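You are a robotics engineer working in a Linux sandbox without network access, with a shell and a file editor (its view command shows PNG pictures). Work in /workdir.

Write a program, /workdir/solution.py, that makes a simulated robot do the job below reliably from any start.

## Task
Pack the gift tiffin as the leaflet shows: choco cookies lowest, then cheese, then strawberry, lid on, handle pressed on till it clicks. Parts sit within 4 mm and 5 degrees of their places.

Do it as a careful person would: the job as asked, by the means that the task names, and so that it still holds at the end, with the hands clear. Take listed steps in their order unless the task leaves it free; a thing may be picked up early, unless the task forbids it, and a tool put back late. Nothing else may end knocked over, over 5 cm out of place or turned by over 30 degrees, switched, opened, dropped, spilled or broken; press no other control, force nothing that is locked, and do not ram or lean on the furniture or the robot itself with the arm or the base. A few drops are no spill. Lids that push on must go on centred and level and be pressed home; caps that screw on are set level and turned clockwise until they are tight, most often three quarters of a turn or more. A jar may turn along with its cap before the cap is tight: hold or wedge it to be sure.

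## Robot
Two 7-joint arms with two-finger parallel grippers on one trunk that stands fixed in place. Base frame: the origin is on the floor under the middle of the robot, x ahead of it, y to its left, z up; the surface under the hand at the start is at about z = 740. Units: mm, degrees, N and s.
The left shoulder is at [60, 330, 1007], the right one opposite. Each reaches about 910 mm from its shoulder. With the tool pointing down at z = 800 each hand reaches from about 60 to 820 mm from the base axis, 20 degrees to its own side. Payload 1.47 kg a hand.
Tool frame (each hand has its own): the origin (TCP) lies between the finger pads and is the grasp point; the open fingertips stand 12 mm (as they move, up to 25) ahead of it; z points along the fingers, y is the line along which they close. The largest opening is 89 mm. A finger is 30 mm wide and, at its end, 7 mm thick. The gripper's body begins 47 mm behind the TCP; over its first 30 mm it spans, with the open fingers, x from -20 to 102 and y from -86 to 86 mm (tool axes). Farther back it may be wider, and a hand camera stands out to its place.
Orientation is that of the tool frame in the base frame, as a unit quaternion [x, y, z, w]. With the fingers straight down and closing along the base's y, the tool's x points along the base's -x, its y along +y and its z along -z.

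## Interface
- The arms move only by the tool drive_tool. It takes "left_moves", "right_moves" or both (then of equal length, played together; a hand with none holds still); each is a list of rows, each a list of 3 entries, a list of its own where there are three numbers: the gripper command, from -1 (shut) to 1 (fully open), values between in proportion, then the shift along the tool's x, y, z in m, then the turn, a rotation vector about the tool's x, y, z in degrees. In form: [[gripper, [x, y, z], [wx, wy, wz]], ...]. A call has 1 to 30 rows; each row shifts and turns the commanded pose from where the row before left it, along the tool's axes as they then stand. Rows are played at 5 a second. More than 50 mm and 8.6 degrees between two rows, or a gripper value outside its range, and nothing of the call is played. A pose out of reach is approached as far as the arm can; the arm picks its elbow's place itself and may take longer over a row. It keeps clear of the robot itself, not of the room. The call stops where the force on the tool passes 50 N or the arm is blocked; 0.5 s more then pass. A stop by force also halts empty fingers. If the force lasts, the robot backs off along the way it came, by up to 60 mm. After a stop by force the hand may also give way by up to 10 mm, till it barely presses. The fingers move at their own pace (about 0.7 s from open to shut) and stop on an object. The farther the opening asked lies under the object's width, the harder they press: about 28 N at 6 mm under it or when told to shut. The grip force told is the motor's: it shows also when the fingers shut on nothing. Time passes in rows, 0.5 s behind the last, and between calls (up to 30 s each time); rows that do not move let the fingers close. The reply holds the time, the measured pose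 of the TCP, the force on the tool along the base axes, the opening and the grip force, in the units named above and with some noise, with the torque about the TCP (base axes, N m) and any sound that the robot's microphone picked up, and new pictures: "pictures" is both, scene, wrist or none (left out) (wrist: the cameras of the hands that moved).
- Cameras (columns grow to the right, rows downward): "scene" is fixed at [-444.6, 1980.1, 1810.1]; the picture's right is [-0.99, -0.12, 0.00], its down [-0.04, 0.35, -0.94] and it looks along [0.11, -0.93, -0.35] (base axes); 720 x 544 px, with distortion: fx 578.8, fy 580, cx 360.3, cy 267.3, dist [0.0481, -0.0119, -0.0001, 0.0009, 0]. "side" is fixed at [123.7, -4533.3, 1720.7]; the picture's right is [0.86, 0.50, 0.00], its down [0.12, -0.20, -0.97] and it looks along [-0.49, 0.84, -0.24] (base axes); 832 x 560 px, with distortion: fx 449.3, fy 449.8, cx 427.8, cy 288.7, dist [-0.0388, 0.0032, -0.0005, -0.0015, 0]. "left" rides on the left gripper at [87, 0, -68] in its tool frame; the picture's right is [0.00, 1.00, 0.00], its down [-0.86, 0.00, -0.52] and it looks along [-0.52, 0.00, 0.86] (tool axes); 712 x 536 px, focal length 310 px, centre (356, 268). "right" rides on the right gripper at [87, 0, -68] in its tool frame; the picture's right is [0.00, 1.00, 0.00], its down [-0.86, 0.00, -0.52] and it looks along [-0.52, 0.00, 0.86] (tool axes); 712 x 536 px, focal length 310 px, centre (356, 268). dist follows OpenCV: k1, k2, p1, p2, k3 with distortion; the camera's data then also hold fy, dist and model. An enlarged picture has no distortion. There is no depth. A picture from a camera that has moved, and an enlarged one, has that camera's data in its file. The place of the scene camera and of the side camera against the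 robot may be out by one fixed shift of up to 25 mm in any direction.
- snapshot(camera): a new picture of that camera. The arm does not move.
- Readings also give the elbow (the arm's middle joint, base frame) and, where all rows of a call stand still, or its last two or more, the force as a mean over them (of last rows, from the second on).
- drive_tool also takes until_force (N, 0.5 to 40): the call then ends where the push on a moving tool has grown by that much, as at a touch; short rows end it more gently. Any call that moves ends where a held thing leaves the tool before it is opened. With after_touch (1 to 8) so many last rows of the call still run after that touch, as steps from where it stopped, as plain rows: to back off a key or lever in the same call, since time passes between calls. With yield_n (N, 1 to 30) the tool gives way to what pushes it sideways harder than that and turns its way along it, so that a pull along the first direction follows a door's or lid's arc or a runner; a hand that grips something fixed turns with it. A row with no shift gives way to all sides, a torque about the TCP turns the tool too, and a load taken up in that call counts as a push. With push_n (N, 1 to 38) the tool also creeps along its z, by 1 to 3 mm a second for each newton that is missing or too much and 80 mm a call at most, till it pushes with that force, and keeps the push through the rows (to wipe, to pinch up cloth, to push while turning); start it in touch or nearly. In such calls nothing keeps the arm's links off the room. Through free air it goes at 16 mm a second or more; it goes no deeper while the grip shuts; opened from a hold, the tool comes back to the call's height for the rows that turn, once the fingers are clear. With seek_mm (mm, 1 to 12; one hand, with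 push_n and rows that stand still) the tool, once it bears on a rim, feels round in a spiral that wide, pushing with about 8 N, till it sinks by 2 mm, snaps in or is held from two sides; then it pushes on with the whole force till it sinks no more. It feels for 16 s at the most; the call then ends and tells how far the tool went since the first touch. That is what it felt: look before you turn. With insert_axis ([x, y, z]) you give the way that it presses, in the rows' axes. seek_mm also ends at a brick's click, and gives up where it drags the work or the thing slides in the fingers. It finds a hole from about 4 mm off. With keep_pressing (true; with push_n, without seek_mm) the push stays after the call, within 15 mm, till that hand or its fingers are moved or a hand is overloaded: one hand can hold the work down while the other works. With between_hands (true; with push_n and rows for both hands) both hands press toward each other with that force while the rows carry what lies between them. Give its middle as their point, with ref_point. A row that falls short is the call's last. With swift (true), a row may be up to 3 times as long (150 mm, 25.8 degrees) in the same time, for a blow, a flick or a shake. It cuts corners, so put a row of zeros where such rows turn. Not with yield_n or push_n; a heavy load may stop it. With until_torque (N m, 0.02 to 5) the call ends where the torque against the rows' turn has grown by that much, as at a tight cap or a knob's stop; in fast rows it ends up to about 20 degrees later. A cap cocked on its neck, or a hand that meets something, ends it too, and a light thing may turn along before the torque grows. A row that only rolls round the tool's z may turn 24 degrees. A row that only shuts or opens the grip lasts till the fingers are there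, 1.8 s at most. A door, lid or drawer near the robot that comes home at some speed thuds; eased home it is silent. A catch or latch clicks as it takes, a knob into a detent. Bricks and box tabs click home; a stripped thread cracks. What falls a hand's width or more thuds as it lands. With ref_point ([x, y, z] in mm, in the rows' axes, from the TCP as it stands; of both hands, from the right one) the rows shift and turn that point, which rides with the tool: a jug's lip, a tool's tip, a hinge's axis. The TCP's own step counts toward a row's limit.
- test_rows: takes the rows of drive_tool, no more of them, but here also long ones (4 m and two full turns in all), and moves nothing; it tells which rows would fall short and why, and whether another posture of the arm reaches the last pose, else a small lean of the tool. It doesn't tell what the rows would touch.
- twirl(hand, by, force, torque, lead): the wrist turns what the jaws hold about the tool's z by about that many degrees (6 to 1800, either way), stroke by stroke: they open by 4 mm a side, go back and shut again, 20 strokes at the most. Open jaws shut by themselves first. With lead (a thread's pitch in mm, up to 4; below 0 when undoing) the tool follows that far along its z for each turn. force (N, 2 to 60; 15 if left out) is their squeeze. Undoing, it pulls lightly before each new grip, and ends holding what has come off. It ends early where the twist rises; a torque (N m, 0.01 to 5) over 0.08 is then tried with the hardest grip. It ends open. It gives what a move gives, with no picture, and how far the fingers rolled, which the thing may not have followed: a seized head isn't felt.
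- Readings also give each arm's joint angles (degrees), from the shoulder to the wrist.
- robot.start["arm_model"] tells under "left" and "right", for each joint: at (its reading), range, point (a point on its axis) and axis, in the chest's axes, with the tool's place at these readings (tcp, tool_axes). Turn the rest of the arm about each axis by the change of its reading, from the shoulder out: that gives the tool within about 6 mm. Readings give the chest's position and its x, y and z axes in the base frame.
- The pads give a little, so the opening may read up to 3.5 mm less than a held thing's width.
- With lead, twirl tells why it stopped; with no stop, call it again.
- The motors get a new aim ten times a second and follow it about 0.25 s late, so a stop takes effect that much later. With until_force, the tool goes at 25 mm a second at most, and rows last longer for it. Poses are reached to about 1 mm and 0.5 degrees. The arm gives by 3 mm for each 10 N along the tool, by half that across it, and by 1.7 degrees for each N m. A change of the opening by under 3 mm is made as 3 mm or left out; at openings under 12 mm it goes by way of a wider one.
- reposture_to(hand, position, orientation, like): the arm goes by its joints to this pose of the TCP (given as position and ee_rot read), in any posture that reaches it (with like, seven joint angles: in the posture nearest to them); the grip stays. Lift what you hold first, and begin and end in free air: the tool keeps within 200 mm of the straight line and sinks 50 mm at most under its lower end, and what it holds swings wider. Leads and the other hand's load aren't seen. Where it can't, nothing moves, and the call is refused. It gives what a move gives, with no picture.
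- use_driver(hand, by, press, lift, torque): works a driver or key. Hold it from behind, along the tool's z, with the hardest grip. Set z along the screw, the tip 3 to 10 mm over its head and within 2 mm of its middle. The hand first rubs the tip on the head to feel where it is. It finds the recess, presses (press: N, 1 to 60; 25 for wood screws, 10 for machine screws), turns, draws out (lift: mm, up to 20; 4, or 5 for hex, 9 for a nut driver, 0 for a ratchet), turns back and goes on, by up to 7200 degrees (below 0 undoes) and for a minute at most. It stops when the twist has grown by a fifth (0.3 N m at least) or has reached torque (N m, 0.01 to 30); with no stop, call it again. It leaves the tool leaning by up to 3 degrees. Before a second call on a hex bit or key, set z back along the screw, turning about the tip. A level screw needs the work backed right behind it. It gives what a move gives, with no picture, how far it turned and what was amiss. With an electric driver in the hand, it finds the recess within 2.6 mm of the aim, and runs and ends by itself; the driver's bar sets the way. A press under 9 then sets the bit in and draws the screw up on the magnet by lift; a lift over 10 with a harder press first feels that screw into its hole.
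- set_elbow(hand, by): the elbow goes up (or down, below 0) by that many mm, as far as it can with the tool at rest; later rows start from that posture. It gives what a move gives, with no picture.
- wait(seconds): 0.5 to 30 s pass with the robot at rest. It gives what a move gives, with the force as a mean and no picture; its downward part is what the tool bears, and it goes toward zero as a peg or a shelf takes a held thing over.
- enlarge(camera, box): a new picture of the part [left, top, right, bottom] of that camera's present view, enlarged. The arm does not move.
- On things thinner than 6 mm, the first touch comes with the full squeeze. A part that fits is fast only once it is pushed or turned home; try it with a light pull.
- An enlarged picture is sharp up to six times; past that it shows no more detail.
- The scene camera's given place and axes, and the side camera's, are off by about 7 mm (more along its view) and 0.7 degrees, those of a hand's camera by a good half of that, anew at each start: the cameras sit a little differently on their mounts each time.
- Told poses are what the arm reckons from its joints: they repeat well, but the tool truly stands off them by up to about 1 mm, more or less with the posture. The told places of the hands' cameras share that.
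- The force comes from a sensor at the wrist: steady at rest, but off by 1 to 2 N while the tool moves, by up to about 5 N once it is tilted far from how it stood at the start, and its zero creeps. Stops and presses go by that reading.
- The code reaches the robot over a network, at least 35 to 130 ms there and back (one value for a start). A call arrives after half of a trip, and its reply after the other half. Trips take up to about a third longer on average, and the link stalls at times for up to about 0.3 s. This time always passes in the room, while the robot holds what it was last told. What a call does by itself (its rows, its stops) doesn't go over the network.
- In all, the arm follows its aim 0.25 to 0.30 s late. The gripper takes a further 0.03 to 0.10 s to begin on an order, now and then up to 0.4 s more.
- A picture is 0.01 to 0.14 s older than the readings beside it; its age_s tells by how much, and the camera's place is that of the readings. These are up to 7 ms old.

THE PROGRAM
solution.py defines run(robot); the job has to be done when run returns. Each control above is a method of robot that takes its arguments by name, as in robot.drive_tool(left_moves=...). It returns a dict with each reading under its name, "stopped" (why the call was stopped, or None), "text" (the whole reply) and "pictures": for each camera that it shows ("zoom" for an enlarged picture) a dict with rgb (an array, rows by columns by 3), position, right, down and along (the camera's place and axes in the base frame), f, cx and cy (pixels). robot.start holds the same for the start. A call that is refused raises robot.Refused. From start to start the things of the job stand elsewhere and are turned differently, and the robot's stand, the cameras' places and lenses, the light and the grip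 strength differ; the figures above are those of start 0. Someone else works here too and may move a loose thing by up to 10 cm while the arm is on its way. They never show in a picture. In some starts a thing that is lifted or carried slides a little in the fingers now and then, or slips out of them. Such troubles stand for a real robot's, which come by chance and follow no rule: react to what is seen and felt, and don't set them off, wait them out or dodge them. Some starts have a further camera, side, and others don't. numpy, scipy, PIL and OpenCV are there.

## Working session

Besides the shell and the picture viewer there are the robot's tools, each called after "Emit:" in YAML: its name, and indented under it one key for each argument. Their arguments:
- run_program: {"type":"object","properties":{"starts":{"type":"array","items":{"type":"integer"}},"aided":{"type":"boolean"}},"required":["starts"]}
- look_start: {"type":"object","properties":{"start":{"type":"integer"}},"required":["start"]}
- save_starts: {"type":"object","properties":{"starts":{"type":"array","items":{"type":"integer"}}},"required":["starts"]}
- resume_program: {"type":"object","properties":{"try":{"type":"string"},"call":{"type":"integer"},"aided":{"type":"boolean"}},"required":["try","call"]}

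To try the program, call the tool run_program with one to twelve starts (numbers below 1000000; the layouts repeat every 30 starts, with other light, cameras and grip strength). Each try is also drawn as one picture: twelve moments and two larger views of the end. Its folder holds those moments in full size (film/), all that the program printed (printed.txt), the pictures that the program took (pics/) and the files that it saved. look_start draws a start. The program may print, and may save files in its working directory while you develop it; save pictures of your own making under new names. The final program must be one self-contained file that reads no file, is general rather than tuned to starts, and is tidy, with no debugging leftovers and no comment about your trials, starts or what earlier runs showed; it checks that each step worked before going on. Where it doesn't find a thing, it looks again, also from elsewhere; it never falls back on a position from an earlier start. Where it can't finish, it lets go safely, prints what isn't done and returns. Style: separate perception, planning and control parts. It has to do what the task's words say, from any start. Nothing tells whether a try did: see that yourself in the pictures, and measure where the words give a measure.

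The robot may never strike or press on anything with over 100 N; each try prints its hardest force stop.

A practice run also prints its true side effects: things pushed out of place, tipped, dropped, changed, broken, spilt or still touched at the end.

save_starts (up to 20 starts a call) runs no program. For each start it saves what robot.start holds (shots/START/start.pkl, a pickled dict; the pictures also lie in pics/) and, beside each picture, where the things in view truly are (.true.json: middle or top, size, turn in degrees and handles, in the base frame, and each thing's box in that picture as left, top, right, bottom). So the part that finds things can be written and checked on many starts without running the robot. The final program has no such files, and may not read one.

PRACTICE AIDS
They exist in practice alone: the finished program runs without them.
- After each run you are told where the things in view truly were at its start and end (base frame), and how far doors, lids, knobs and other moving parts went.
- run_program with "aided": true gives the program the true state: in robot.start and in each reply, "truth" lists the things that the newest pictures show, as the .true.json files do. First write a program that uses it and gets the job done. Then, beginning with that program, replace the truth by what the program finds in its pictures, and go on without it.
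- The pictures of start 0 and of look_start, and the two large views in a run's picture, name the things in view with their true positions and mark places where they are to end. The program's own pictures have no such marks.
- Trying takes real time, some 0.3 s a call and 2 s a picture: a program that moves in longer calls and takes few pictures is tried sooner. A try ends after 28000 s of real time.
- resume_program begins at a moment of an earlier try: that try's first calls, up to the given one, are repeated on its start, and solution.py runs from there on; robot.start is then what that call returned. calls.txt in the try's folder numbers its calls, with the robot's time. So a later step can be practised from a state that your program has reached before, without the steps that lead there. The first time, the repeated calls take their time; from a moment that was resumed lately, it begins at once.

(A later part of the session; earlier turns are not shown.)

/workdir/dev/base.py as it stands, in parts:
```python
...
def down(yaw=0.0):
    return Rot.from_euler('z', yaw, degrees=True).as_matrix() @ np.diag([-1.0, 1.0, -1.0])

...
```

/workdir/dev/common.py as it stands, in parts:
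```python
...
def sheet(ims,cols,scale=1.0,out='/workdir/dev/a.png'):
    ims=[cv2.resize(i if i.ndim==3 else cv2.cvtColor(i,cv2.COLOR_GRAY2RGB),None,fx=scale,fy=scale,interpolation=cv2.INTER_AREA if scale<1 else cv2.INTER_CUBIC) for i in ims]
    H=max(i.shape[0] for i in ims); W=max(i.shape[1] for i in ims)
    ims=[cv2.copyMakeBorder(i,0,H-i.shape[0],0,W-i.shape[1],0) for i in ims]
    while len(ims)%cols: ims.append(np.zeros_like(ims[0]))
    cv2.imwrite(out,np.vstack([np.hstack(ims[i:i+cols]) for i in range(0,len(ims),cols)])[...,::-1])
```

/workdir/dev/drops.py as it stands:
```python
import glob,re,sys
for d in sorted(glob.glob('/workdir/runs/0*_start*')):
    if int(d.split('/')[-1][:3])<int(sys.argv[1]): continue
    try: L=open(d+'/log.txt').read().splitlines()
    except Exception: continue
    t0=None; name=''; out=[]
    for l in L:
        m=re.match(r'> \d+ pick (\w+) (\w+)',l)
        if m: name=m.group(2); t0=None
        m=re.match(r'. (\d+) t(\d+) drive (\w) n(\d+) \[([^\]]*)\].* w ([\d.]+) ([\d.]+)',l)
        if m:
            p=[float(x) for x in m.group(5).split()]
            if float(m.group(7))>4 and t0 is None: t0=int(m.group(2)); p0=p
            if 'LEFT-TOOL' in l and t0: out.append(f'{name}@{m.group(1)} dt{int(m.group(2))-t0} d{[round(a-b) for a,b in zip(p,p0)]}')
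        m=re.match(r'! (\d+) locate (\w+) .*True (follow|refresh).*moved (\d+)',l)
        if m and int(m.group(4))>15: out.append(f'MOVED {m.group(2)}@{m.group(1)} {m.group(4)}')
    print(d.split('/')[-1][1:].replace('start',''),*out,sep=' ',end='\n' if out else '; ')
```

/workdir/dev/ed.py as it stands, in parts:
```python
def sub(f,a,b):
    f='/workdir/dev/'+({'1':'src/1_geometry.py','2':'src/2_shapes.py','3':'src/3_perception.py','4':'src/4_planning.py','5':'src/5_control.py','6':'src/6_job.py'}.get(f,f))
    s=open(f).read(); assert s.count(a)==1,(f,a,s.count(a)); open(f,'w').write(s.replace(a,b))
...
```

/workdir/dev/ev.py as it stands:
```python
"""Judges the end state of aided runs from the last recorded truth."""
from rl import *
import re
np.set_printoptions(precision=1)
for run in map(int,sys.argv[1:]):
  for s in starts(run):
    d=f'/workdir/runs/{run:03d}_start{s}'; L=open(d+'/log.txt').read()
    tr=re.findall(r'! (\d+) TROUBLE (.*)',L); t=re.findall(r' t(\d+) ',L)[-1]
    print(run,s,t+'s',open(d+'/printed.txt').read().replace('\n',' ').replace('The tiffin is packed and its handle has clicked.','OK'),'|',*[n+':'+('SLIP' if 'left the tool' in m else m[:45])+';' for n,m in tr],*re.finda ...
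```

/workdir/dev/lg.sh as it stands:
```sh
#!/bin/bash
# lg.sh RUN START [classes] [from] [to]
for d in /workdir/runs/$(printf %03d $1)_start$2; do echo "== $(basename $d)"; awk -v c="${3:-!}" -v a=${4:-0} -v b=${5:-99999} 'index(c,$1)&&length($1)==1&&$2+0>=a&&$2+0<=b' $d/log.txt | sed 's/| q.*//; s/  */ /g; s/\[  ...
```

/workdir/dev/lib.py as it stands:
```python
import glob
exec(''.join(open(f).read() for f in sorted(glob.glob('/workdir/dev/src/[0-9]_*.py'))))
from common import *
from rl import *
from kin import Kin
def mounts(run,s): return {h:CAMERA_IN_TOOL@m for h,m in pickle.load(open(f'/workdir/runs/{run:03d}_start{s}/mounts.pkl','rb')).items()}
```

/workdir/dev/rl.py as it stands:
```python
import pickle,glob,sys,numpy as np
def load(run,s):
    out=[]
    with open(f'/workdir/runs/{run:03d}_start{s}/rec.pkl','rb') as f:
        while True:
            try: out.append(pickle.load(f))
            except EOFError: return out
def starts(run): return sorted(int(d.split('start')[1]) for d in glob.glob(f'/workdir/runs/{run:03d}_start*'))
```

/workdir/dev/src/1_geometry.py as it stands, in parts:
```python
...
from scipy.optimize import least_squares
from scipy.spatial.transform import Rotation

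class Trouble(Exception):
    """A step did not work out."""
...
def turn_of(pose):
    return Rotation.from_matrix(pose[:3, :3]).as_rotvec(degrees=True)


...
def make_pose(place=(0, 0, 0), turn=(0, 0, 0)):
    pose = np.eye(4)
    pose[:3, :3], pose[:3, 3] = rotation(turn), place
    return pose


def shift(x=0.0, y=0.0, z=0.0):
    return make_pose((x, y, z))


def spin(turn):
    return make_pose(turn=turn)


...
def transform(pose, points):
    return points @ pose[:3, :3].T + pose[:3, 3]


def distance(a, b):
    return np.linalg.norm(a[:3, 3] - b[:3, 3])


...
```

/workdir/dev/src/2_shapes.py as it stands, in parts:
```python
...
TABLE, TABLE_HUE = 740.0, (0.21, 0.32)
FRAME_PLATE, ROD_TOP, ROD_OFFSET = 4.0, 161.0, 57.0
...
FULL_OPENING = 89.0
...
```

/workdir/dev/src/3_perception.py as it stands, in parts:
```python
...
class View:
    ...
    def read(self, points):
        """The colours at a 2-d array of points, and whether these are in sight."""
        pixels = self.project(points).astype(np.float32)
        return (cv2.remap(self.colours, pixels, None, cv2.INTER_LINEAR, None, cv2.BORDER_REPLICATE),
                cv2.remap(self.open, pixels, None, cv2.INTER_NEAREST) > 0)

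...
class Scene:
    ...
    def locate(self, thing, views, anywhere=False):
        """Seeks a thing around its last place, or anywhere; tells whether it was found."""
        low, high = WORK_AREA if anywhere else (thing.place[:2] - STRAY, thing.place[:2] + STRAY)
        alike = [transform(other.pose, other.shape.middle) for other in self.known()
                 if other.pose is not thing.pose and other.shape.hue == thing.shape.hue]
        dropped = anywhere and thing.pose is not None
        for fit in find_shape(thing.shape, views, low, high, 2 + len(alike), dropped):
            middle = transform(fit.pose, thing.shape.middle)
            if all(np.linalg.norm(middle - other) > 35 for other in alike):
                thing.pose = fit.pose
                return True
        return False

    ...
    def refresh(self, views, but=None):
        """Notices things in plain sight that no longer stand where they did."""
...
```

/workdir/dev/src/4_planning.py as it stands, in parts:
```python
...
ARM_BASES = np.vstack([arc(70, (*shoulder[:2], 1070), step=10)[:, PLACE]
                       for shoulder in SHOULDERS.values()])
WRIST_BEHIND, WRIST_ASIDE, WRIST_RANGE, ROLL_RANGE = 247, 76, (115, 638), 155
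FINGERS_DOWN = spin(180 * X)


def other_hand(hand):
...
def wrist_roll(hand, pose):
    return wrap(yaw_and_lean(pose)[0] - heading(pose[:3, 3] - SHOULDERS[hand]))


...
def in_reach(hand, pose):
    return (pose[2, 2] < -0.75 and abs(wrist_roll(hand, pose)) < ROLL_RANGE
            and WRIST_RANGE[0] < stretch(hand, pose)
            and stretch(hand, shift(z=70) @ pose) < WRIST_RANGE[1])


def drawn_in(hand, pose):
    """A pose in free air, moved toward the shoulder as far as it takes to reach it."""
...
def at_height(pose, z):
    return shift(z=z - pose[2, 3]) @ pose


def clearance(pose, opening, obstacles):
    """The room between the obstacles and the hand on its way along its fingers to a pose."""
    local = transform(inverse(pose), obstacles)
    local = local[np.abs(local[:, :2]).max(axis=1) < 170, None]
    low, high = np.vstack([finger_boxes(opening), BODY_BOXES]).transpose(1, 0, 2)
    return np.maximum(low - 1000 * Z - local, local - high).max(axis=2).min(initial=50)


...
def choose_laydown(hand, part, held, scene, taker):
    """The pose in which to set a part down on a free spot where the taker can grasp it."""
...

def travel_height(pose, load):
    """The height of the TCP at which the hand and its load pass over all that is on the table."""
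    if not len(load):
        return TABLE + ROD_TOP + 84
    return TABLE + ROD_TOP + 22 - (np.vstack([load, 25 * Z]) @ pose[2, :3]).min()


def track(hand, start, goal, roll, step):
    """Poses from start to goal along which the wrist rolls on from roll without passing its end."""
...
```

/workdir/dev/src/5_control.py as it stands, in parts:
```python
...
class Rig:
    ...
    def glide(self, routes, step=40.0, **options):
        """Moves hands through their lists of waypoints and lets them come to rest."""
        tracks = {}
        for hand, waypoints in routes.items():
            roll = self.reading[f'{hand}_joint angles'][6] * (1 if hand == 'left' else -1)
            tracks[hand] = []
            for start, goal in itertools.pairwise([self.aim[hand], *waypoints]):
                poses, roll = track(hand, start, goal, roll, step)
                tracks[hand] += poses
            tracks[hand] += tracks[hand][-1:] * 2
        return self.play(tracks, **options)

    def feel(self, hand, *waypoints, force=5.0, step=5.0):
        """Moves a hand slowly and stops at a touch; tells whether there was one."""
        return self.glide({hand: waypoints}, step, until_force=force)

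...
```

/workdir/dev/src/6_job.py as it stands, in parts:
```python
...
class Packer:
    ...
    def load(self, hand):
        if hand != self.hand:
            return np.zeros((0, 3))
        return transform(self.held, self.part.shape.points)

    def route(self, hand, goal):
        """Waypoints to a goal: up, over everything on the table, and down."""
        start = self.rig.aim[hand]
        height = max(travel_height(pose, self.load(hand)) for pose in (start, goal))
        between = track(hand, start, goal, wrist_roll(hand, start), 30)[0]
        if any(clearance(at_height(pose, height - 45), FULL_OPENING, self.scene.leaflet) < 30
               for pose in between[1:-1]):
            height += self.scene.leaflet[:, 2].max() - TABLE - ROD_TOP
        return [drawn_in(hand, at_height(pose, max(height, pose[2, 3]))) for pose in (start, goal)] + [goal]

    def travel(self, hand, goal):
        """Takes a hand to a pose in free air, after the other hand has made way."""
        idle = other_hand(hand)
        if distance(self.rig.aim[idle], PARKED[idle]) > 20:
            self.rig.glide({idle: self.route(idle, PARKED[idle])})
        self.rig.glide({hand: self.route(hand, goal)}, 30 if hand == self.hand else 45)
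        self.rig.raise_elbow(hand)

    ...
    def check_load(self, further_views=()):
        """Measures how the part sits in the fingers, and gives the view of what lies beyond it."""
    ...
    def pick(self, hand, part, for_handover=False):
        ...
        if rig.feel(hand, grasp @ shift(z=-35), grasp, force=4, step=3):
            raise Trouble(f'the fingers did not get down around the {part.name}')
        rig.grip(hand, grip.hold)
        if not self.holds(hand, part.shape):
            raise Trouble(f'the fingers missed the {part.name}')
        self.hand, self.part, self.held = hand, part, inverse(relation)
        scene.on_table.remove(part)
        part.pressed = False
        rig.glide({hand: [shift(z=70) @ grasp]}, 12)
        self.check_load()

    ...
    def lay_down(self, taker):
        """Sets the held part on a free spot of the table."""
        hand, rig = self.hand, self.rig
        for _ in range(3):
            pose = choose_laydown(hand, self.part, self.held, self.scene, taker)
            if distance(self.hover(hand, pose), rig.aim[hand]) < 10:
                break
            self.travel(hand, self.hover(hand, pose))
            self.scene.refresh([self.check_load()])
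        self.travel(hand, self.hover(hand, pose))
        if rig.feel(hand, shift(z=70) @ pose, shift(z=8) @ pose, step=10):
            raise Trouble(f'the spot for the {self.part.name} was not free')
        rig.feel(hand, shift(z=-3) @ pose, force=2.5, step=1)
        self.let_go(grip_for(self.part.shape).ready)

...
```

```bash
cd /workdir/dev; python ev.py 19; ./lg.sh 19 55 '!>+' 110 265 | grep -v "held enamel tin 0.[7-9]\|set_e" | cut -c1-160 | tail -42; grep "locate" /workdir/runs/019_start55/log.txt | head -12 | cut -c1-150
```

```text
19 55 634s Not packed: tin, strawberry cookies, lid, handle. Stopped as no hand could get at the tin. cpu 184  | 120:SLIP; 141:no hand could get at the tin; 160:no hand could get at the tin; 179:no hand could get at the tin; 202:no hand could get at the tin; 224:no hand could get at the tin; 243:no hand could get at the tin; 262:no hand could get at the tin;
19 60 525s OK cpu 32  | push_home handle
19 65 550s OK cpu 36  | 120:SLIP; push_home handle
19 66 516s OK cpu 32  |
19 67 514s OK cpu 33  |
19 68 513s OK cpu 31  |
19 69 551s OK cpu 42  | 75:SLIP; 156:the strawberry cookies had moved;
19 70 495s OK cpu 32  |
19 71 503s OK cpu 32  |
19 72 550s OK cpu 42  | 163:the lid had moved; 213:SLIP;
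19 73 550s OK cpu 46  | 24:the tin had moved; 83:SLIP;
19 74 521s OK cpu 40  | 69:the tin had moved;
+ 121 t257 wait l n0 [550.8 522.8 965.6] e [-0.4 -0.2 -0.] 0.3 F [-0.2 -0.3 0.] w 0.0 22.4 
! 123 hunt tin
! 141 locate tin True hunt [586.8 205.1 740.] moved 407 ERR [11.8 -47.9 -4.5] yaw -3.0 tilt 0.0/0
! 141 TROUBLE no hand could get at the tin
> 141 recover tin
+ 142 t307 wait l n0 [401.6 662.2 1047.] e [-0.1 -0.3 -0.2] 0.2 F [-0.4 -1. -0.1] w 16.1 0.1 
! 142 hunt tin
! 160 locate tin True hunt [588.4 205.9 740.] moved 2 ERR [13.4 -47.1 -4.5] yaw -26.3 tilt 0.0/0
! 160 TROUBLE no hand could get at the tin
> 160 recover tin
+ 161 t358 wait l n0 [401.4 662.5 1047.5] e [-0.3 -0. 0.2] 0.1 F [-0.4 -0.9 -0.1] w 16.1 0.0 
! 161 hunt tin
! 179 locate tin True hunt [586.8 205. 740.] moved 2 ERR [11.8 -48. -4.5] yaw -2.9 tilt 0.0/0
! 179 TROUBLE no hand could get at the tin
> 179 recover tin
+ 180 t411 wait l n0 [401.1 662.2 1047.1] e [-0.5 -0.3 -0.1] 0.1 F [-0.6 -1. -0.3] w 16.1 0.0 
! 180 hunt tin
! 202 locate tin True hunt [574.5 251.2 740.] moved 48 ERR [-0.5 -1.8 -4.5] yaw -0.3 tilt 0.0/0
! 202 TROUBLE no hand could get at the tin
> 202 recover tin
+ 203 t477 wait l n0 [581.2 395.5 1047.3] e [0.1 0.2 0.] 0.2 F [-0.7 -1. 0.1] w 16.1 0.0 
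+ 205 fit follow frame 0.15 0.61 vis 1.00 hue 0.02 moved [-0.4 1.7 -0.] ERR [-1.1 1.5 0.5] yaw 1.7 tilt 0.0/0
! 205 locate carrier False follow
+ 205 best locate_in_seat enamel tin 0.27 0.47 vis 1.00 hue 0.02 moved [1.5 9.7 -0.7] tilt 1.7 ERR [0.4 9. 40.8] yaw 0.4 tilt 1.7/0
+ 206 fit follow frame 0.18 0.62 vis 1.00 hue 0.02 moved [-0.5 1.6 0.] ERR [-1.2 1.4 0.5] yaw 1.4 tilt 0.0/0
! 206 locate carrier False follow
+ 206 best locate_in_seat enamel tin 0.26 0.54 vis 1.00 hue 0.00 moved [0.9 6.7 -0.9] tilt 1.5 ERR [-0. 7. 40.6] yaw -0.3 tilt 1.5/0
! 206 hunt tin
! 224 locate tin True hunt [601.6 212.6 740.] moved 47 ERR [26.6 -40.4 -4.5] yaw -11.6 tilt 0.0/0
! 224 TROUBLE no hand could get at the tin
> 224 recover tin
+ 225 t529 wait l n0 [401.7 662.5 1047.5] e [-0.1 -0.1 0.2] 0.2 F [-0.6 -0.9 -0.2] w 16.1 0.0 
! 225 hunt tin
! 243 locate tin True hunt [587.1 205.5 740.] moved 16 ERR [12.1 -47.5 -4.5] yaw -2.0 tilt 0.0/0
! 243 TROUBLE no hand could get at the tin
> 243 recover tin
+ 244 t579 wait l n0 [401.7 662.7 1047.3] e [-0. 0.1 0.] 0.1 F [-0.6 -0.9 -0.3] w 16.1 0.1 
! 244 hunt tin
! 262 locate tin True hunt [588.2 205.5 740.] moved 1 ERR [13.2 -47.5 -4.5] yaw -4.4 tilt 0.0/0
! 262 TROUBLE no hand could get at the tin
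> 262 recover tin
+ 263 t630 wait l n0 [401.5 663. 1047.2] e [-0.2 0.3 -0.] 0.2 F [-0.7 -0.9 -0.3] w 16.1 0.0 
. 16 locate carrier True survey [572.9 253.6 740. ]  ERR [-1.1  0.6  0.5] yaw 0.3 tilt 0.0/0
. 16 locate tin True survey [462.1 428.1 740. ]  ERR [0.1 0.1 0.5] yaw -0.3 tilt 0.0/0
. 16 locate tin True survey [627.5 403.5 740. ]  ERR [ 0.5 -0.5  0.5] yaw -0.2 tilt 0.0/0
. 16 locate tin True survey [541.3 684.1 740. ]  ERR [0.3 0.1 0.5] yaw -0.3 tilt 0.0/0
. 16 locate choco cookies True survey [472.1 -68.3 740. ]  ERR [-1.9  0.7 -0. ] yaw 0.0 tilt 0.0/0
. 16 locate cheese cookies True survey [394.5  36.3 740. ]  ERR [-1.5  0.3 -0. ] yaw 0.0 tilt 0.0/0
. 16 locate strawberry cookies True survey [419.2 232.1 740. ]  ERR [0.2 0.1 0. ] yaw 0.0 tilt 0.0/0
. 16 locate lid True survey [571.2  87.5 740. ]  ERR [-1.8  0.5  0.5] yaw 0.0 tilt 0.0/0
. 16 locate handle True survey [ 690.  -164.2  763.2]  ERR [-2.3 -0.6 -1. ] yaw -0.6 tilt 79.9/80
. 16 locate handle rest True survey [ 682.8 -115.6  740. ]  ERR [-2.2  0.4  2. ] yaw -0.5 tilt 0.0/0
+ 41 best locate_in_seat enamel tin 0.95 0.85 vis 1.00 hue 0.01 moved [-0.2  0.   0.8] tilt 0.9 ERR [-1.1 -0.3  0.3] yaw -0.1 tilt 0.9/0
+ 64 best locate_in_seat choco 0.69 0.89 vis 0.76 hue 0.01 moved [ 0.1  0.5 -0.3] tilt 0.2 ERR [-0.5 -0.4 -0.8] yaw 0.0 tilt 0.2/0
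```

```bash
cd /workdir/dev; cat > t1.py <<'EOF'
from lib import *
R=load(19,55)
for n in list(range(116,130)):
    r=R[n][2]
    print(n,R[n][0],r.get('left_position'),[(t['centre'],t['tilt']) for t in r.get('truth') or [] if 'enamel tin' in t['name'] and t['centre'][1]>300],[l for l in r['text'].splitlines() if l.startswith('heard')])
sheet([r['pictures'][k['camera']]['rgb'] for n,k,r in R[119:130] if n=='snapshot'][:3],3,0.6,'/tmp/t.png')
print(np.array([[*np.multiply(m[1],1000),*m[2]] for m in R[120][1]['left_moves']]).round(1)[::2])
EOF
python t1.py
```

```text
116 drive_tool [542.7, 640.4, 783.2] [([541.0, 684.0, 762.0], 0)] []
117 drive_tool [542.6, 640.3, 783.0] [([540.0, 684.0, 763.0], 0)] []
118 drive_tool [542.9, 640.2, 853.0] [([541.0, 684.0, 833.0], 0)] []
119 snapshot None [([541.0, 684.0, 833.0], 0)] []
120 drive_tool [551.2, 523.0, 965.6] [([669.0, 532.0, 773.0], 174)] ['heard: thud']
121 wait [550.8, 522.8, 965.6] [] []
122 drive_tool [550.8, 522.8, 965.6] [] []
123 drive_tool [551.2, 522.7, 984.8] [] []
124 drive_tool [510.3, 483.3, 1047.2] [] []
125 snapshot None [] []
126 drive_tool [514.6, 615.5, 1047.2] [] []
127 snapshot None [] []
128 drive_tool [393.3, 194.4, 1047.2] [] []
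129 snapshot None [] []
[[  0.   -0.  -28.1  -0.   -0.    0. ]
 [  0.   -0.  -28.1   0.    0.    0. ]
 [  0.2  28.8  -0.   -0.    0.   -0.2]
 [  0.1  28.8  -0.   -0.    0.    0.1]
 [  0.2  28.8  -0.   -0.    0.    0.3]
 [  0.6  28.8  -0.   -0.    0.    0.4]
 [  1.   28.8  -0.   -0.    0.    0.5]
 [  1.6  28.8  -0.   -0.    0.    0.5]
 [  2.1  28.7  -0.   -0.    0.    0.5]
 [  2.5  28.7  -0.   -0.    0.    0.3]
 [ -0.    0.   -0.   -0.   -0.   -0. ]]
```

View /tmp/t.png

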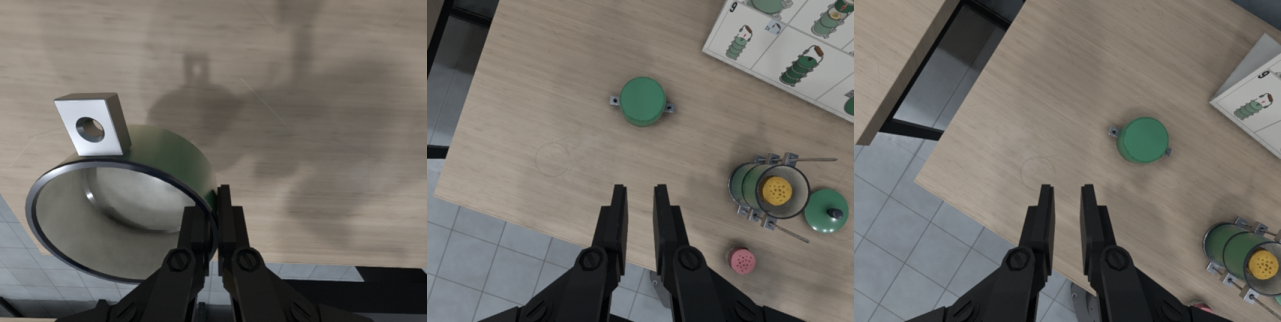

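```bash
cd /workdir/dev; python drops.py 19; cat > e.py <<'EOF'
from ed import *
sub('3',"            if all(np.linalg.norm(middle - other) > 35 for other in alike):","            if all(np.hypot(*(middle - other)[:2]) > 70 or middle[2] > other[2] + 10 for other in alike):")
s=open('src/4_planning.py').read().rstrip()+'''


def has_room(pose, load, obstacles):
    points = transform(pose, load)
    tall = obstacles[obstacles[:, 2] > points[:, 2].min() - 12]
    return (points[:, 2].min() > TABLE + 40 and clearance(pose, 55, tall) > 20
            and cdist(points[::3, :2], tall[:, :2]).min(initial=100) > 22)


def low_leg(hand, start, goal, load, scene):
    """The pose nearest to a goal to which a load gets without rising, so that it can't fall far."""
    obstacles = np.vstack([scene.obstacles(), ARM_BASES])
    for place in np.linspace(goal[:3, 3], start[:3, 3], int(distance(start, goal) / 15) + 2):
        stop = at_height(make_pose(place, turn_of(goal)), start[2, 3])
        poses = track(hand, start, stop, wrist_roll(hand, start), 20)[0]
        if all(has_room(pose, load, obstacles) for pose in reversed(poses)):
            return stop
    return start


def plan_route(hand, start, goal, load, scene):
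    """Waypoints to a goal: up, over everything on the table, and down. A load goes up late."""
    if len(load) and start[2, 3] < travel_height(start, load) - 30:
        start = low_leg(hand, start, goal, load, scene)
        if distance(at_height(start, goal[2, 3]), goal) < 1:
            return [start, goal]
    height = max(travel_height(pose, load) for pose in (start, goal))
    between = track(hand, start, goal, wrist_roll(hand, start), 30)[0][1:-1]
    if any(clearance(at_height(pose, height - 45), FULL_OPENING, scene.leaflet) < 30 for pose in between):
        height += scene.leaflet[:, 2].max() - TABLE - ROD_TOP
    aloft = [drawn_in(hand, at_height(pose, max(height, pose[2, 3]))) for pose in (start, goal)]
    return [start, *aloft, goal]


'''
open('src/4_planning.py','w').write(s)
sub('1','from scipy.spatial.transform','from scipy.spatial.distance import cdist\nfrom scipy.spatial.transform')
between('6','''        """Waypoints to a goal: up''','    def travel','''        return plan_route(hand, self.rig.aim[hand], goal, self.load(hand), self.scene)

''')
between('6','''        for _ in range(3):
            pose = choose_laydown''',"            raise Trouble(f'the spot for",'''        for _ in range(3):
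            pose = choose_laydown(hand, self.part, self.held, self.scene, taker)
            if distance(shift(z=LIFT) @ pose, rig.aim[hand]) < 10:
                break
            self.travel(hand, shift(z=LIFT) @ pose)
            self.scene.refresh([self.check_load()])
        if rig.feel(hand, shift(z=LIFT) @ pose, shift(z=8) @ pose, step=10):
''')
sub('6','shift(z=70) @ grasp','shift(z=LIFT) @ grasp')
sub('4','shift(z=70) @ pose','shift(z=LIFT) @ pose')
sub('4','FINGERS_DOWN = spin(180 * X)\n','FINGERS_DOWN = spin(180 * X)\nLIFT = 70\n')
sub('5','''                poses, roll = track(hand, start, goal, roll, step)
                tracks[hand] += poses
            tracks[hand] += tracks[hand][-1:] * 2
''','''                if not np.allclose(start, goal, atol=1e-3):
                    poses, roll = track(hand, start, goal, roll, step)
                    tracks[hand] += poses
            tracks[hand] += waypoints[-1:] * 2
''')
sub('6','''        rig.glide({hand: [shift(z=LIFT) @ grasp]}, 12)
        self.check_load()
''','''        rig.glide({hand: [shift(z=LIFT) @ grasp]}, 12)
        scene.refresh([self.check_load()])
''')
EOF
python e.py; ./build.sh rec.py
```

```text
19_55 tin@120 dt5 d[9, -117, 183]
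19_60; 19_65 tin@120 dt4 d[67, -112, 181]
19_66; 19_67; 19_68; 19_69 tin@75 dt4 d[4, -28, 182] MOVED strawberry@156 76
19_70; 19_71; 19_72 MOVED lid@163 90 handle@213 dt3 d[-1, 0, 70]
19_73 MOVED tin@24 51 tin@83 dt2 d[0, 0, 70]
19_74 MOVED tin@69 67
1731 /workdir/solution.py
```

Emit:
run_program:
  starts: [55,45,51,54,75,76,77,78,79,80,81,82]
  aided: true

```text
start 55: the program ran to its end; ended at 517 s after 258 calls; force stops 0; side effects: none; picture: runs/020_start55/film.png
truly, at the start (base frame, mm): tiffin carrier frame middle [574.0, 253.0, 820.0], turned -180.0 degrees; enamel tin middle [462.0, 428.0, 762.0], turned 13.0 degrees; choco cookie stack middle [474.0, -69.0, 754.0], turned 160.0 degrees; enamel tin middle [627.0, 404.0, 762.0], turned 102.0 degrees; cheese cookie stack middle [396.0, 36.0, 754.0], turned -53.0 degrees; enamel tin middle [541.0, 684.0, 762.0], turned -176.0 degrees; strawberry cookie stack middle [419.0, 232.0, 754.0], turned 61.0 degrees; enamel lid middle [573.0, 87.0, 756.0], turned 162.0 degrees; carrying handle middle [703.0, -142.0, 760.0], turned -27.0 degrees; handle rest middle [685.0, -116.0, 752.0], turned -104.0 degrees
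truly, at the end (base frame, mm): tiffin carrier frame middle [574.0, 253.0, 820.0], turned -180.0 degrees; enamel tin middle [574.0, 253.0, 809.0], turned 0.0 degrees; choco cookie stack middle [574.0, 253.0, 766.0], turned 172.0 degrees; enamel tin middle [575.0, 253.0, 767.0], turned -180.0 degrees; cheese cookie stack middle [573.0, 253.0, 808.0], turned -47.0 degrees; enamel tin middle [575.0, 252.0, 851.0], turned -180.0 degrees; strawberry cookie stack middle [574.0, 252.0, 850.0], turned 2.0 degrees; enamel lid middle [575.0, 252.0, 884.0], turned -177.0 degrees; carrying handle middle [574.0, 253.0, 921.0], turned -180.0 degrees
The tiffin is packed and its handle has clicked.
cpu 42

start 45: the program ran to its end; ended at 425 s after 207 calls; force stops 0; side effects: none; picture: runs/020_start45/film.png
truly, at the start (base frame, mm): tiffin carrier frame middle [427.0, -16.0, 820.0], turned -91.0 degrees; enamel tin middle [424.0, 266.0, 762.0], turned -76.0 degrees; choco cookie stack middle [559.0, -268.0, 754.0], turned 155.0 degrees; enamel tin middle [583.0, 274.0, 762.0], turned -101.0 degrees; cheese cookie stack middle [466.0, -221.0, 754.0], turned 12.0 degrees; enamel tin middle [564.0, 511.0, 762.0], turned 104.0 degrees; strawberry cookie stack middle [446.0, -344.0, 754.0], turned 91.0 degrees; enamel lid middle [642.0, 51.0, 756.0], turned 90.0 degrees; carrying handle middle [709.0, -192.0, 754.0], turned -82.0 degrees
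truly, at the end (base frame, mm): tiffin carrier frame middle [427.0, -16.0, 820.0], turned -91.0 degrees; enamel tin middle [426.0, -16.0, 767.0], turned -91.0 degrees; choco cookie stack middle [425.0, -15.0, 766.0], turned -153.0 degrees; enamel tin middle [426.0, -16.0, 809.0], turned 89.0 degrees; cheese cookie stack middle [426.0, -15.0, 808.0], turned 5.0 degrees; enamel tin middle [426.0, -16.0, 851.0], turned -91.0 degrees; strawberry cookie stack middle [426.0, -15.0, 850.0], turned 158.0 degrees; enamel lid middle [733.0, 41.0, 757.0], turned 93.0 degrees; carrying handle middle [709.0, -192.0, 754.0], turned -82.0 degrees
Not packed: lid, handle. Stopped as no hand could get at the lid.
cpu 45

start 51: the program ran to its end; ended at 165 s after 84 calls; force stops 0; side effects: tiffin choco is still touched; picture: runs/020_start51/film.png
truly, at the start (base frame, mm): tiffin carrier frame middle [611.0, 94.0, 820.0], turned 1.0 degrees; enamel tin middle [498.0, 260.0, 762.0], turned -40.0 degrees; choco cookie stack middle [639.0, -64.0, 754.0], turned 170.0 degrees; enamel tin middle [469.0, 429.0, 762.0], turned 169.0 degrees; cheese cookie stack middle [521.0, -68.0, 754.0], turned -172.0 degrees; enamel tin middle [447.0, 619.0, 762.0], turned 97.0 degrees; strawberry cookie stack middle [393.0, -129.0, 754.0], turned 74.0 degrees; enamel lid middle [420.0, -335.0, 756.0], turned -179.0 degrees; carrying handle middle [321.0, 5.0, 748.0], turned -108.0 degrees; handle rest middle [570.0, -200.0, 752.0], turned -90.0 degrees
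truly, at the end (base frame, mm): tiffin carrier frame middle [611.0, 95.0, 821.0], turned 1.0 degrees; enamel tin middle [612.0, 95.0, 767.0], turned 1.0 degrees; choco cookie stack middle [489.0, 94.0, 944.0], turned 55.0 degrees; enamel tin middle [469.0, 429.0, 762.0], turned 169.0 degrees; cheese cookie stack middle [521.0, -68.0, 754.0], turned -172.0 degrees; enamel tin middle [447.0, 619.0, 762.0], turned 97.0 degrees; strawberry cookie stack middle [393.0, -129.0, 754.0], turned 74.0 degrees; enamel lid middle [420.0, -335.0, 756.0], turned -179.0 degrees; carrying handle middle [321.0, 5.0, 748.0], turned -108.0 degrees; tiffin leaflet middle [841.0, 80.0, 873.0], turned -92.0 degrees; handle rest middle [570.0, -200.0, 752.0], turned -90.0 degrees
Not packed: choco cookies, tin, cheese cookies, tin, strawberry cookies, lid, handle. Stopped as an arm fell short of its goal.
cpu 24

start 54: the program ran to its end; ended at 548 s after 261 calls; force stops 0; side effects: none; picture: runs/020_start54/film.png
truly, at the start (base frame, mm): tiffin carrier frame middle [499.0, 57.0, 820.0], turned 164.0 degrees; enamel tin middle [480.0, 313.0, 762.0], turned 160.0 degrees; choco cookie stack middle [441.0, -334.0, 754.0], turned 18.0 degrees; enamel tin middle [415.0, 537.0, 762.0], turned -106.0 degrees; cheese cookie stack middle [367.0, 23.0, 754.0], turned -109.0 degrees; enamel tin middle [613.0, 623.0, 762.0], turned -131.0 degrees; strawberry cookie stack middle [512.0, -177.0, 754.0], turned -159.0 degrees; enamel lid middle [664.0, 106.0, 756.0], turned -88.0 degrees; carrying handle middle [700.0, -108.0, 754.0], turned 172.0 degrees; handle rest middle [633.0, -208.0, 752.0], turned -107.0 degrees; tiffin leaflet middle [854.0, 162.0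, 873.0], turned -91.0 degrees
truly, at the end (base frame, mm): tiffin carrier frame middle [499.0, 57.0, 820.0], turned 163.0 degrees; enamel tin middle [500.0, 57.0, 767.0], turned 163.0 degrees; choco cookie stack middle [498.0, 56.0, 766.0], turned 28.0 degrees; enamel tin middle [500.0, 56.0, 809.0], turned 163.0 degrees; cheese cookie stack middle [500.0, 56.0, 808.0], turned -42.0 degrees; enamel tin middle [499.0, 56.0, 851.0], turned 163.0 degrees; strawberry cookie stack middle [499.0, 56.0, 850.0], turned -137.0 degrees; enamel lid middle [499.0, 56.0, 884.0], turned -90.0 degrees; carrying handle middle [499.0, 57.0, 921.0], turned 163.0 degrees
The tiffin is packed and its handle has clicked.
cpu 38

start 75: the program ran to its end; ended at 648 s after 292 calls; force stops 0; side effects: none; picture: runs/020_start75/film.png
truly, at the start (base frame, mm): tiffin carrier frame middle [427.0, -16.0, 820.0], turned -91.0 degrees; enamel tin middle [424.0, 266.0, 762.0], turned -76.0 degrees; choco cookie stack middle [559.0, -268.0, 754.0], turned 155.0 degrees; enamel tin middle [583.0, 274.0, 762.0], turned -101.0 degrees; cheese cookie stack middle [466.0, -221.0, 754.0], turned 12.0 degrees; enamel tin middle [564.0, 511.0, 762.0], turned 104.0 degrees; strawberry cookie stack middle [446.0, -344.0, 754.0], turned 91.0 degrees; enamel lid middle [642.0, 51.0, 756.0], turned 90.0 degrees; carrying handle middle [709.0, -192.0, 754.0], turned -82.0 degrees
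truly, at the end (base frame, mm): tiffin carrier frame middle [428.0, -16.0, 820.0], turned -91.0 degrees; enamel tin middle [429.0, -16.0, 767.0], turned -91.0 degrees; choco cookie stack middle [429.0, -15.0, 766.0], turned -152.0 degrees; enamel tin middle [429.0, -15.0, 809.0], turned 89.0 degrees; cheese cookie stack middle [428.0, -15.0, 808.0], turned 7.0 degrees; enamel tin middle [429.0, -16.0, 851.0], turned -91.0 degrees; strawberry cookie stack middle [430.0, -15.0, 850.0], turned 162.0 degrees; enamel lid middle [429.0, -16.0, 884.0], turned 72.0 degrees; carrying handle middle [428.0, -16.0, 921.0], turned 89.0 degrees
The tiffin is packed and its handle has clicked.
cpu 54

start 76: the program ran to its end; ended at 537 s after 265 calls; force stops 0; side effects: none; picture: runs/020_start76/film.png
truly, at the start (base frame, mm): tiffin carrier frame middle [553.0, 238.0, 820.0], turned 44.0 degrees; enamel tin middle [373.0, 365.0, 762.0], turned 46.0 degrees; choco cookie stack middle [366.0, 192.0, 754.0], turned 75.0 degrees; enamel tin middle [572.0, 474.0, 762.0], turned -44.0 degrees; cheese cookie stack middle [464.0, -115.0, 754.0], turned -32.0 degrees; enamel tin middle [395.0, 649.0, 762.0], turned 158.0 degrees; strawberry cookie stack middle [449.0, 108.0, 754.0], turned -100.0 degrees; enamel lid middle [617.0, 60.0, 756.0], turned -8.0 degrees; carrying handle middle [588.0, -214.0, 754.0], turned -32.0 degrees; handle rest middle [581.0, -136.0, 752.0], turned -102.0 degrees
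truly, at the end (base frame, mm): tiffin carrier frame middle [554.0, 238.0, 820.0], turned 43.0 degrees; enamel tin middle [554.0, 238.0, 767.0], turned 43.0 degrees; choco cookie stack middle [554.0, 238.0, 766.0], turned 111.0 degrees; enamel tin middle [554.0, 237.0, 809.0], turned 43.0 degrees; cheese cookie stack middle [552.0, 237.0, 808.0], turned 24.0 degrees; enamel tin middle [554.0, 237.0, 851.0], turned -137.0 degrees; strawberry cookie stack middle [552.0, 237.0, 850.0], turned -77.0 degrees; enamel lid middle [555.0, 238.0, 884.0], turned 22.0 degrees; carrying handle middle [554.0, 238.0, 921.0], turned 43.0 degrees
The tiffin is packed and its handle has clicked.
cpu 38

start 77: the program ran to its end; ended at 506 s after 246 calls; force stops 0; side effects: none; picture: runs/020_start77/film.png
truly, at the start (base frame, mm): tiffin carrier frame middle [511.0, 59.0, 820.0], turned 81.0 degrees; enamel tin middle [390.0, 296.0, 762.0], turned 56.0 degrees; choco cookie stack middle [627.0, -190.0, 754.0], turned 17.0 degrees; enamel tin middle [573.0, 256.0, 762.0], turned -65.0 degrees; cheese cookie stack middle [383.0, -55.0, 754.0], turned -51.0 degrees; enamel tin middle [445.0, 508.0, 762.0], turned -169.0 degrees; strawberry cookie stack middle [621.0, 21.0, 754.0], turned -94.0 degrees; enamel lid middle [496.0, -81.0, 756.0], turned 90.0 degrees; carrying handle middle [387.0, -326.0, 753.0], turned 45.0 degrees; handle rest middle [435.0, -238.0, 752.0], turned -70.0 degrees
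truly, at the end (base frame, mm): tiffin carrier frame middle [511.0, 60.0, 820.0], turned 81.0 degrees; enamel tin middle [511.0, 60.0, 809.0], turned -99.0 degrees; enamel tin middle [511.0, 60.0, 767.0], turned -98.0 degrees; enamel tin middle [512.0, 59.0, 851.0], turned 82.0 degrees; enamel lid middle [512.0, 60.0, 884.0], turned 132.0 degrees; carrying handle middle [511.0, 60.0, 921.0], turned 81.0 degrees
The tiffin is packed and its handle has clicked.
cpu 33

start 78: the program ran to its end; ended at 530 s after 261 calls; force stops 0; side effects: none; picture: runs/020_start78/film.png
truly, at the start (base frame, mm): tiffin carrier frame middle [505.0, 239.0, 820.0], turned 33.0 degrees; enamel tin middle [320.0, 481.0, 762.0], turned 86.0 degrees; choco cookie stack middle [397.0, -49.0, 754.0], turned -162.0 degrees; enamel tin middle [503.0, 423.0, 762.0], turned 167.0 degrees; cheese cookie stack middle [328.0, -162.0, 754.0], turned 29.0 degrees; enamel tin middle [558.0, 677.0, 762.0], turned -10.0 degrees; strawberry cookie stack middle [343.0, 301.0, 754.0], turned -170.0 degrees; enamel lid middle [333.0, 126.0, 756.0], turned -176.0 degrees; carrying handle middle [557.0, -56.0, 754.0], turned -135.0 degrees; handle rest middle [511.0, -144.0, 752.0], turned -107.0 degrees; tiffin leaflet middle [789.0, 318.0, 873.0], turned -84.0 degrees
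truly, at the end (base frame, mm): tiffin carrier frame middle [505.0, 234.0, 820.0], turned 29.0 degrees; enamel tin middle [505.0, 233.0, 809.0], turned 29.0 degrees; choco cookie stack middle [505.0, 231.0, 766.0], turned -110.0 degrees; enamel tin middle [506.0, 233.0, 767.0], turned -151.0 degrees; cheese cookie stack middle [503.0, 233.0, 808.0], turned 82.0 degrees; enamel tin middle [506.0, 232.0, 851.0], turned 29.0 degrees; strawberry cookie stack middle [504.0, 232.0, 850.0], turned -169.0 degrees; enamel lid middle [505.0, 232.0, 884.0], turned -147.0 degrees; carrying handle middle [505.0, 234.0, 921.0], turned -151.0 degrees
The tiffin is packed and its handle has clicked.
cpu 40

start 79: the program ran to its end; ended at 492 s after 241 calls; force stops 0; side effects: none; picture: runs/020_start79/film.png
truly, at the start (base frame, mm): tiffin carrier frame middle [279.0, 249.0, 820.0], turned 32.0 degrees; enamel tin middle [278.0, 548.0, 762.0], turned -69.0 degrees; choco cookie stack middle [419.0, -162.0, 754.0], turned -10.0 degrees; enamel tin middle [465.0, 513.0, 762.0], turned 6.0 degrees; cheese cookie stack middle [256.0, 42.0, 754.0], turned -138.0 degrees; enamel tin middle [285.0, 762.0, 762.0], turned 86.0 degrees; strawberry cookie stack middle [442.0, 184.0, 754.0], turned 53.0 degrees; enamel lid middle [486.0, 333.0, 756.0], turned -145.0 degrees; carrying handle middle [477.0, 13.0, 756.0], turned -87.0 degrees; handle rest middle [526.0, -62.0, 752.0], turned -63.0 degrees; tiffin leaflet middle [727.0, 280.0, 873.0], turned -83.0 degrees
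truly, at the end (base frame, mm): tiffin carrier frame middle [280.0, 249.0, 820.0], turned 32.0 degrees; enamel tin middle [281.0, 249.0, 767.0], turned -149.0 degrees; choco cookie stack middle [280.0, 248.0, 766.0], turned 41.0 degrees; enamel tin middle [280.0, 248.0, 809.0], turned 32.0 degrees; cheese cookie stack middle [279.0, 248.0, 808.0], turned -83.0 degrees; enamel tin middle [280.0, 248.0, 851.0], turned 31.0 degrees; strawberry cookie stack middle [280.0, 248.0, 850.0], turned 87.0 degrees; enamel lid middle [280.0, 248.0, 884.0], turned -155.0 degrees; carrying handle middle [280.0, 249.0, 921.0], turned -149.0 degrees; pineapple roll pack middle [380.0, -840.0, 749.0], turned -5.0 degrees
The tiffin is packed and its handle has clicked.
cpu 32

start 80: the program ran to its end; ended at 511 s after 250 calls; force stops 0; side effects: none; picture: runs/020_start80/film.png
truly, at the start (base frame, mm): tiffin carrier frame middle [500.0, 270.0, 820.0], turned -90.0 degrees; enamel tin middle [387.0, 497.0, 762.0], turned -168.0 degrees; choco cookie stack middle [347.0, -207.0, 754.0], turned -176.0 degrees; enamel tin middle [584.0, 442.0, 762.0], turned -16.0 degrees; cheese cookie stack middle [446.0, -141.0, 754.0], turned -143.0 degrees; enamel tin middle [426.0, 684.0, 762.0], turned 5.0 degrees; strawberry cookie stack middle [630.0, 291.0, 754.0], turned -164.0 degrees; enamel lid middle [368.0, 131.0, 756.0], turned -52.0 degrees; carrying handle middle [453.0, -4.0, 748.0], turned 161.0 degrees; handle rest middle [570.0, -100.0, 752.0], turned -90.0 degrees
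truly, at the end (base frame, mm): tiffin carrier frame middle [500.0, 270.0, 820.0], turned -91.0 degrees; enamel tin middle [501.0, 270.0, 809.0], turned 89.0 degrees; enamel tin middle [501.0, 270.0, 767.0], turned -91.0 degrees; cheese cookie stack middle [501.0, 269.0, 808.0], turned -147.0 degrees; enamel tin middle [501.0, 269.0, 851.0], turned -91.0 degrees; strawberry cookie stack middle [501.0, 271.0, 850.0], turned 112.0 degrees; enamel lid middle [500.0, 269.0, 884.0], turned -74.0 degrees; carrying handle middle [500.0, 270.0, 921.0], turned 89.0 degrees
The tiffin is packed and its handle has clicked.
cpu 40

start 81: the program ran to its end; ended at 568 s after 282 calls; force stops 0; side effects: none; picture: runs/020_start81/film.png
truly, at the start (base frame, mm): tiffin carrier frame middle [611.0, 94.0, 820.0], turned 1.0 degrees; enamel tin middle [498.0, 260.0, 762.0], turned -40.0 degrees; choco cookie stack middle [639.0, -64.0, 754.0], turned 170.0 degrees; enamel tin middle [469.0, 429.0, 762.0], turned 169.0 degrees; cheese cookie stack middle [521.0, -68.0, 754.0], turned -172.0 degrees; enamel tin middle [447.0, 619.0, 762.0], turned 97.0 degrees; strawberry cookie stack middle [393.0, -129.0, 754.0], turned 74.0 degrees; enamel lid middle [420.0, -335.0, 756.0], turned -179.0 degrees; carrying handle middle [321.0, 5.0, 748.0], turned -108.0 degrees; handle rest middle [570.0, -200.0, 752.0], turned -90.0 degrees
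truly, at the end (base frame, mm): tiffin carrier frame middle [611.0, 94.0, 820.0], turned 0.0 degrees; enamel tin middle [612.0, 93.0, 767.0], turned 1.0 degrees; choco cookie stack middle [612.0, 93.0, 766.0], turned -147.0 degrees; enamel tin middle [612.0, 93.0, 809.0], turned -180.0 degrees; cheese cookie stack middle [611.0, 94.0, 808.0], turned -168.0 degrees; enamel tin middle [611.0, 94.0, 851.0], turned 0.0 degrees; strawberry cookie stack middle [612.0, 93.0, 850.0], turned 106.0 degrees; enamel lid middle [612.0, 95.0, 884.0], turned -122.0 degrees; carrying handle middle [611.0, 94.0, 921.0], turned -180.0 degrees
The tiffin is packed and its handle has clicked.
cpu 35

start 82: the program ran to its end; ended at 497 s after 243 calls; force stops 0; side effects: none; picture: runs/020_start82/film.png
truly, at the start (base frame, mm): tiffin carrier frame middle [530.0, 66.0, 820.0], turned -133.0 degrees; enamel tin middle [413.0, 350.0, 762.0], turned -137.0 degrees; choco cookie stack middle [344.0, -133.0, 754.0], turned -59.0 degrees; enamel tin middle [332.0, 145.0, 762.0], turned 36.0 degrees; cheese cookie stack middle [383.0, -261.0, 754.0], turned -177.0 degrees; enamel tin middle [606.0, 290.0, 762.0], turned 106.0 degrees; strawberry cookie stack middle [374.0, -344.0, 754.0], turned -174.0 degrees; enamel lid middle [528.0, -92.0, 756.0], turned 18.0 degrees; carrying handle middle [611.0, -237.0, 759.0], turned 12.0 degrees; handle rest middle [637.0, -277.0, 752.0], turned -94.0 degrees; tiffin leaflet middle [838.0, 21.0, 873.0], turned -98.0 degrees
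truly, at the end (base frame, mm): tiffin carrier frame middle [531.0, 66.0, 820.0], turned -133.0 degrees; enamel tin middle [531.0, 65.0, 851.0], turned -133.0 degrees; choco cookie stack middle [531.0, 67.0, 766.0], turned 21.0 degrees; enamel tin middle [532.0, 66.0, 767.0], turned 47.0 degrees; cheese cookie stack middle [530.0, 66.0, 808.0], turned -106.0 degrees; enamel tin middle [531.0, 65.0, 809.0], turned -132.0 degrees; strawberry cookie stack middle [532.0, 65.0, 850.0], turned -132.0 degrees; enamel lid middle [531.0, 65.0, 884.0], turned 62.0 degrees; carrying handle middle [531.0, 66.0, 921.0], turned -132.0 degrees
The tiffin is packed and its handle has clicked.
cpu 34
```

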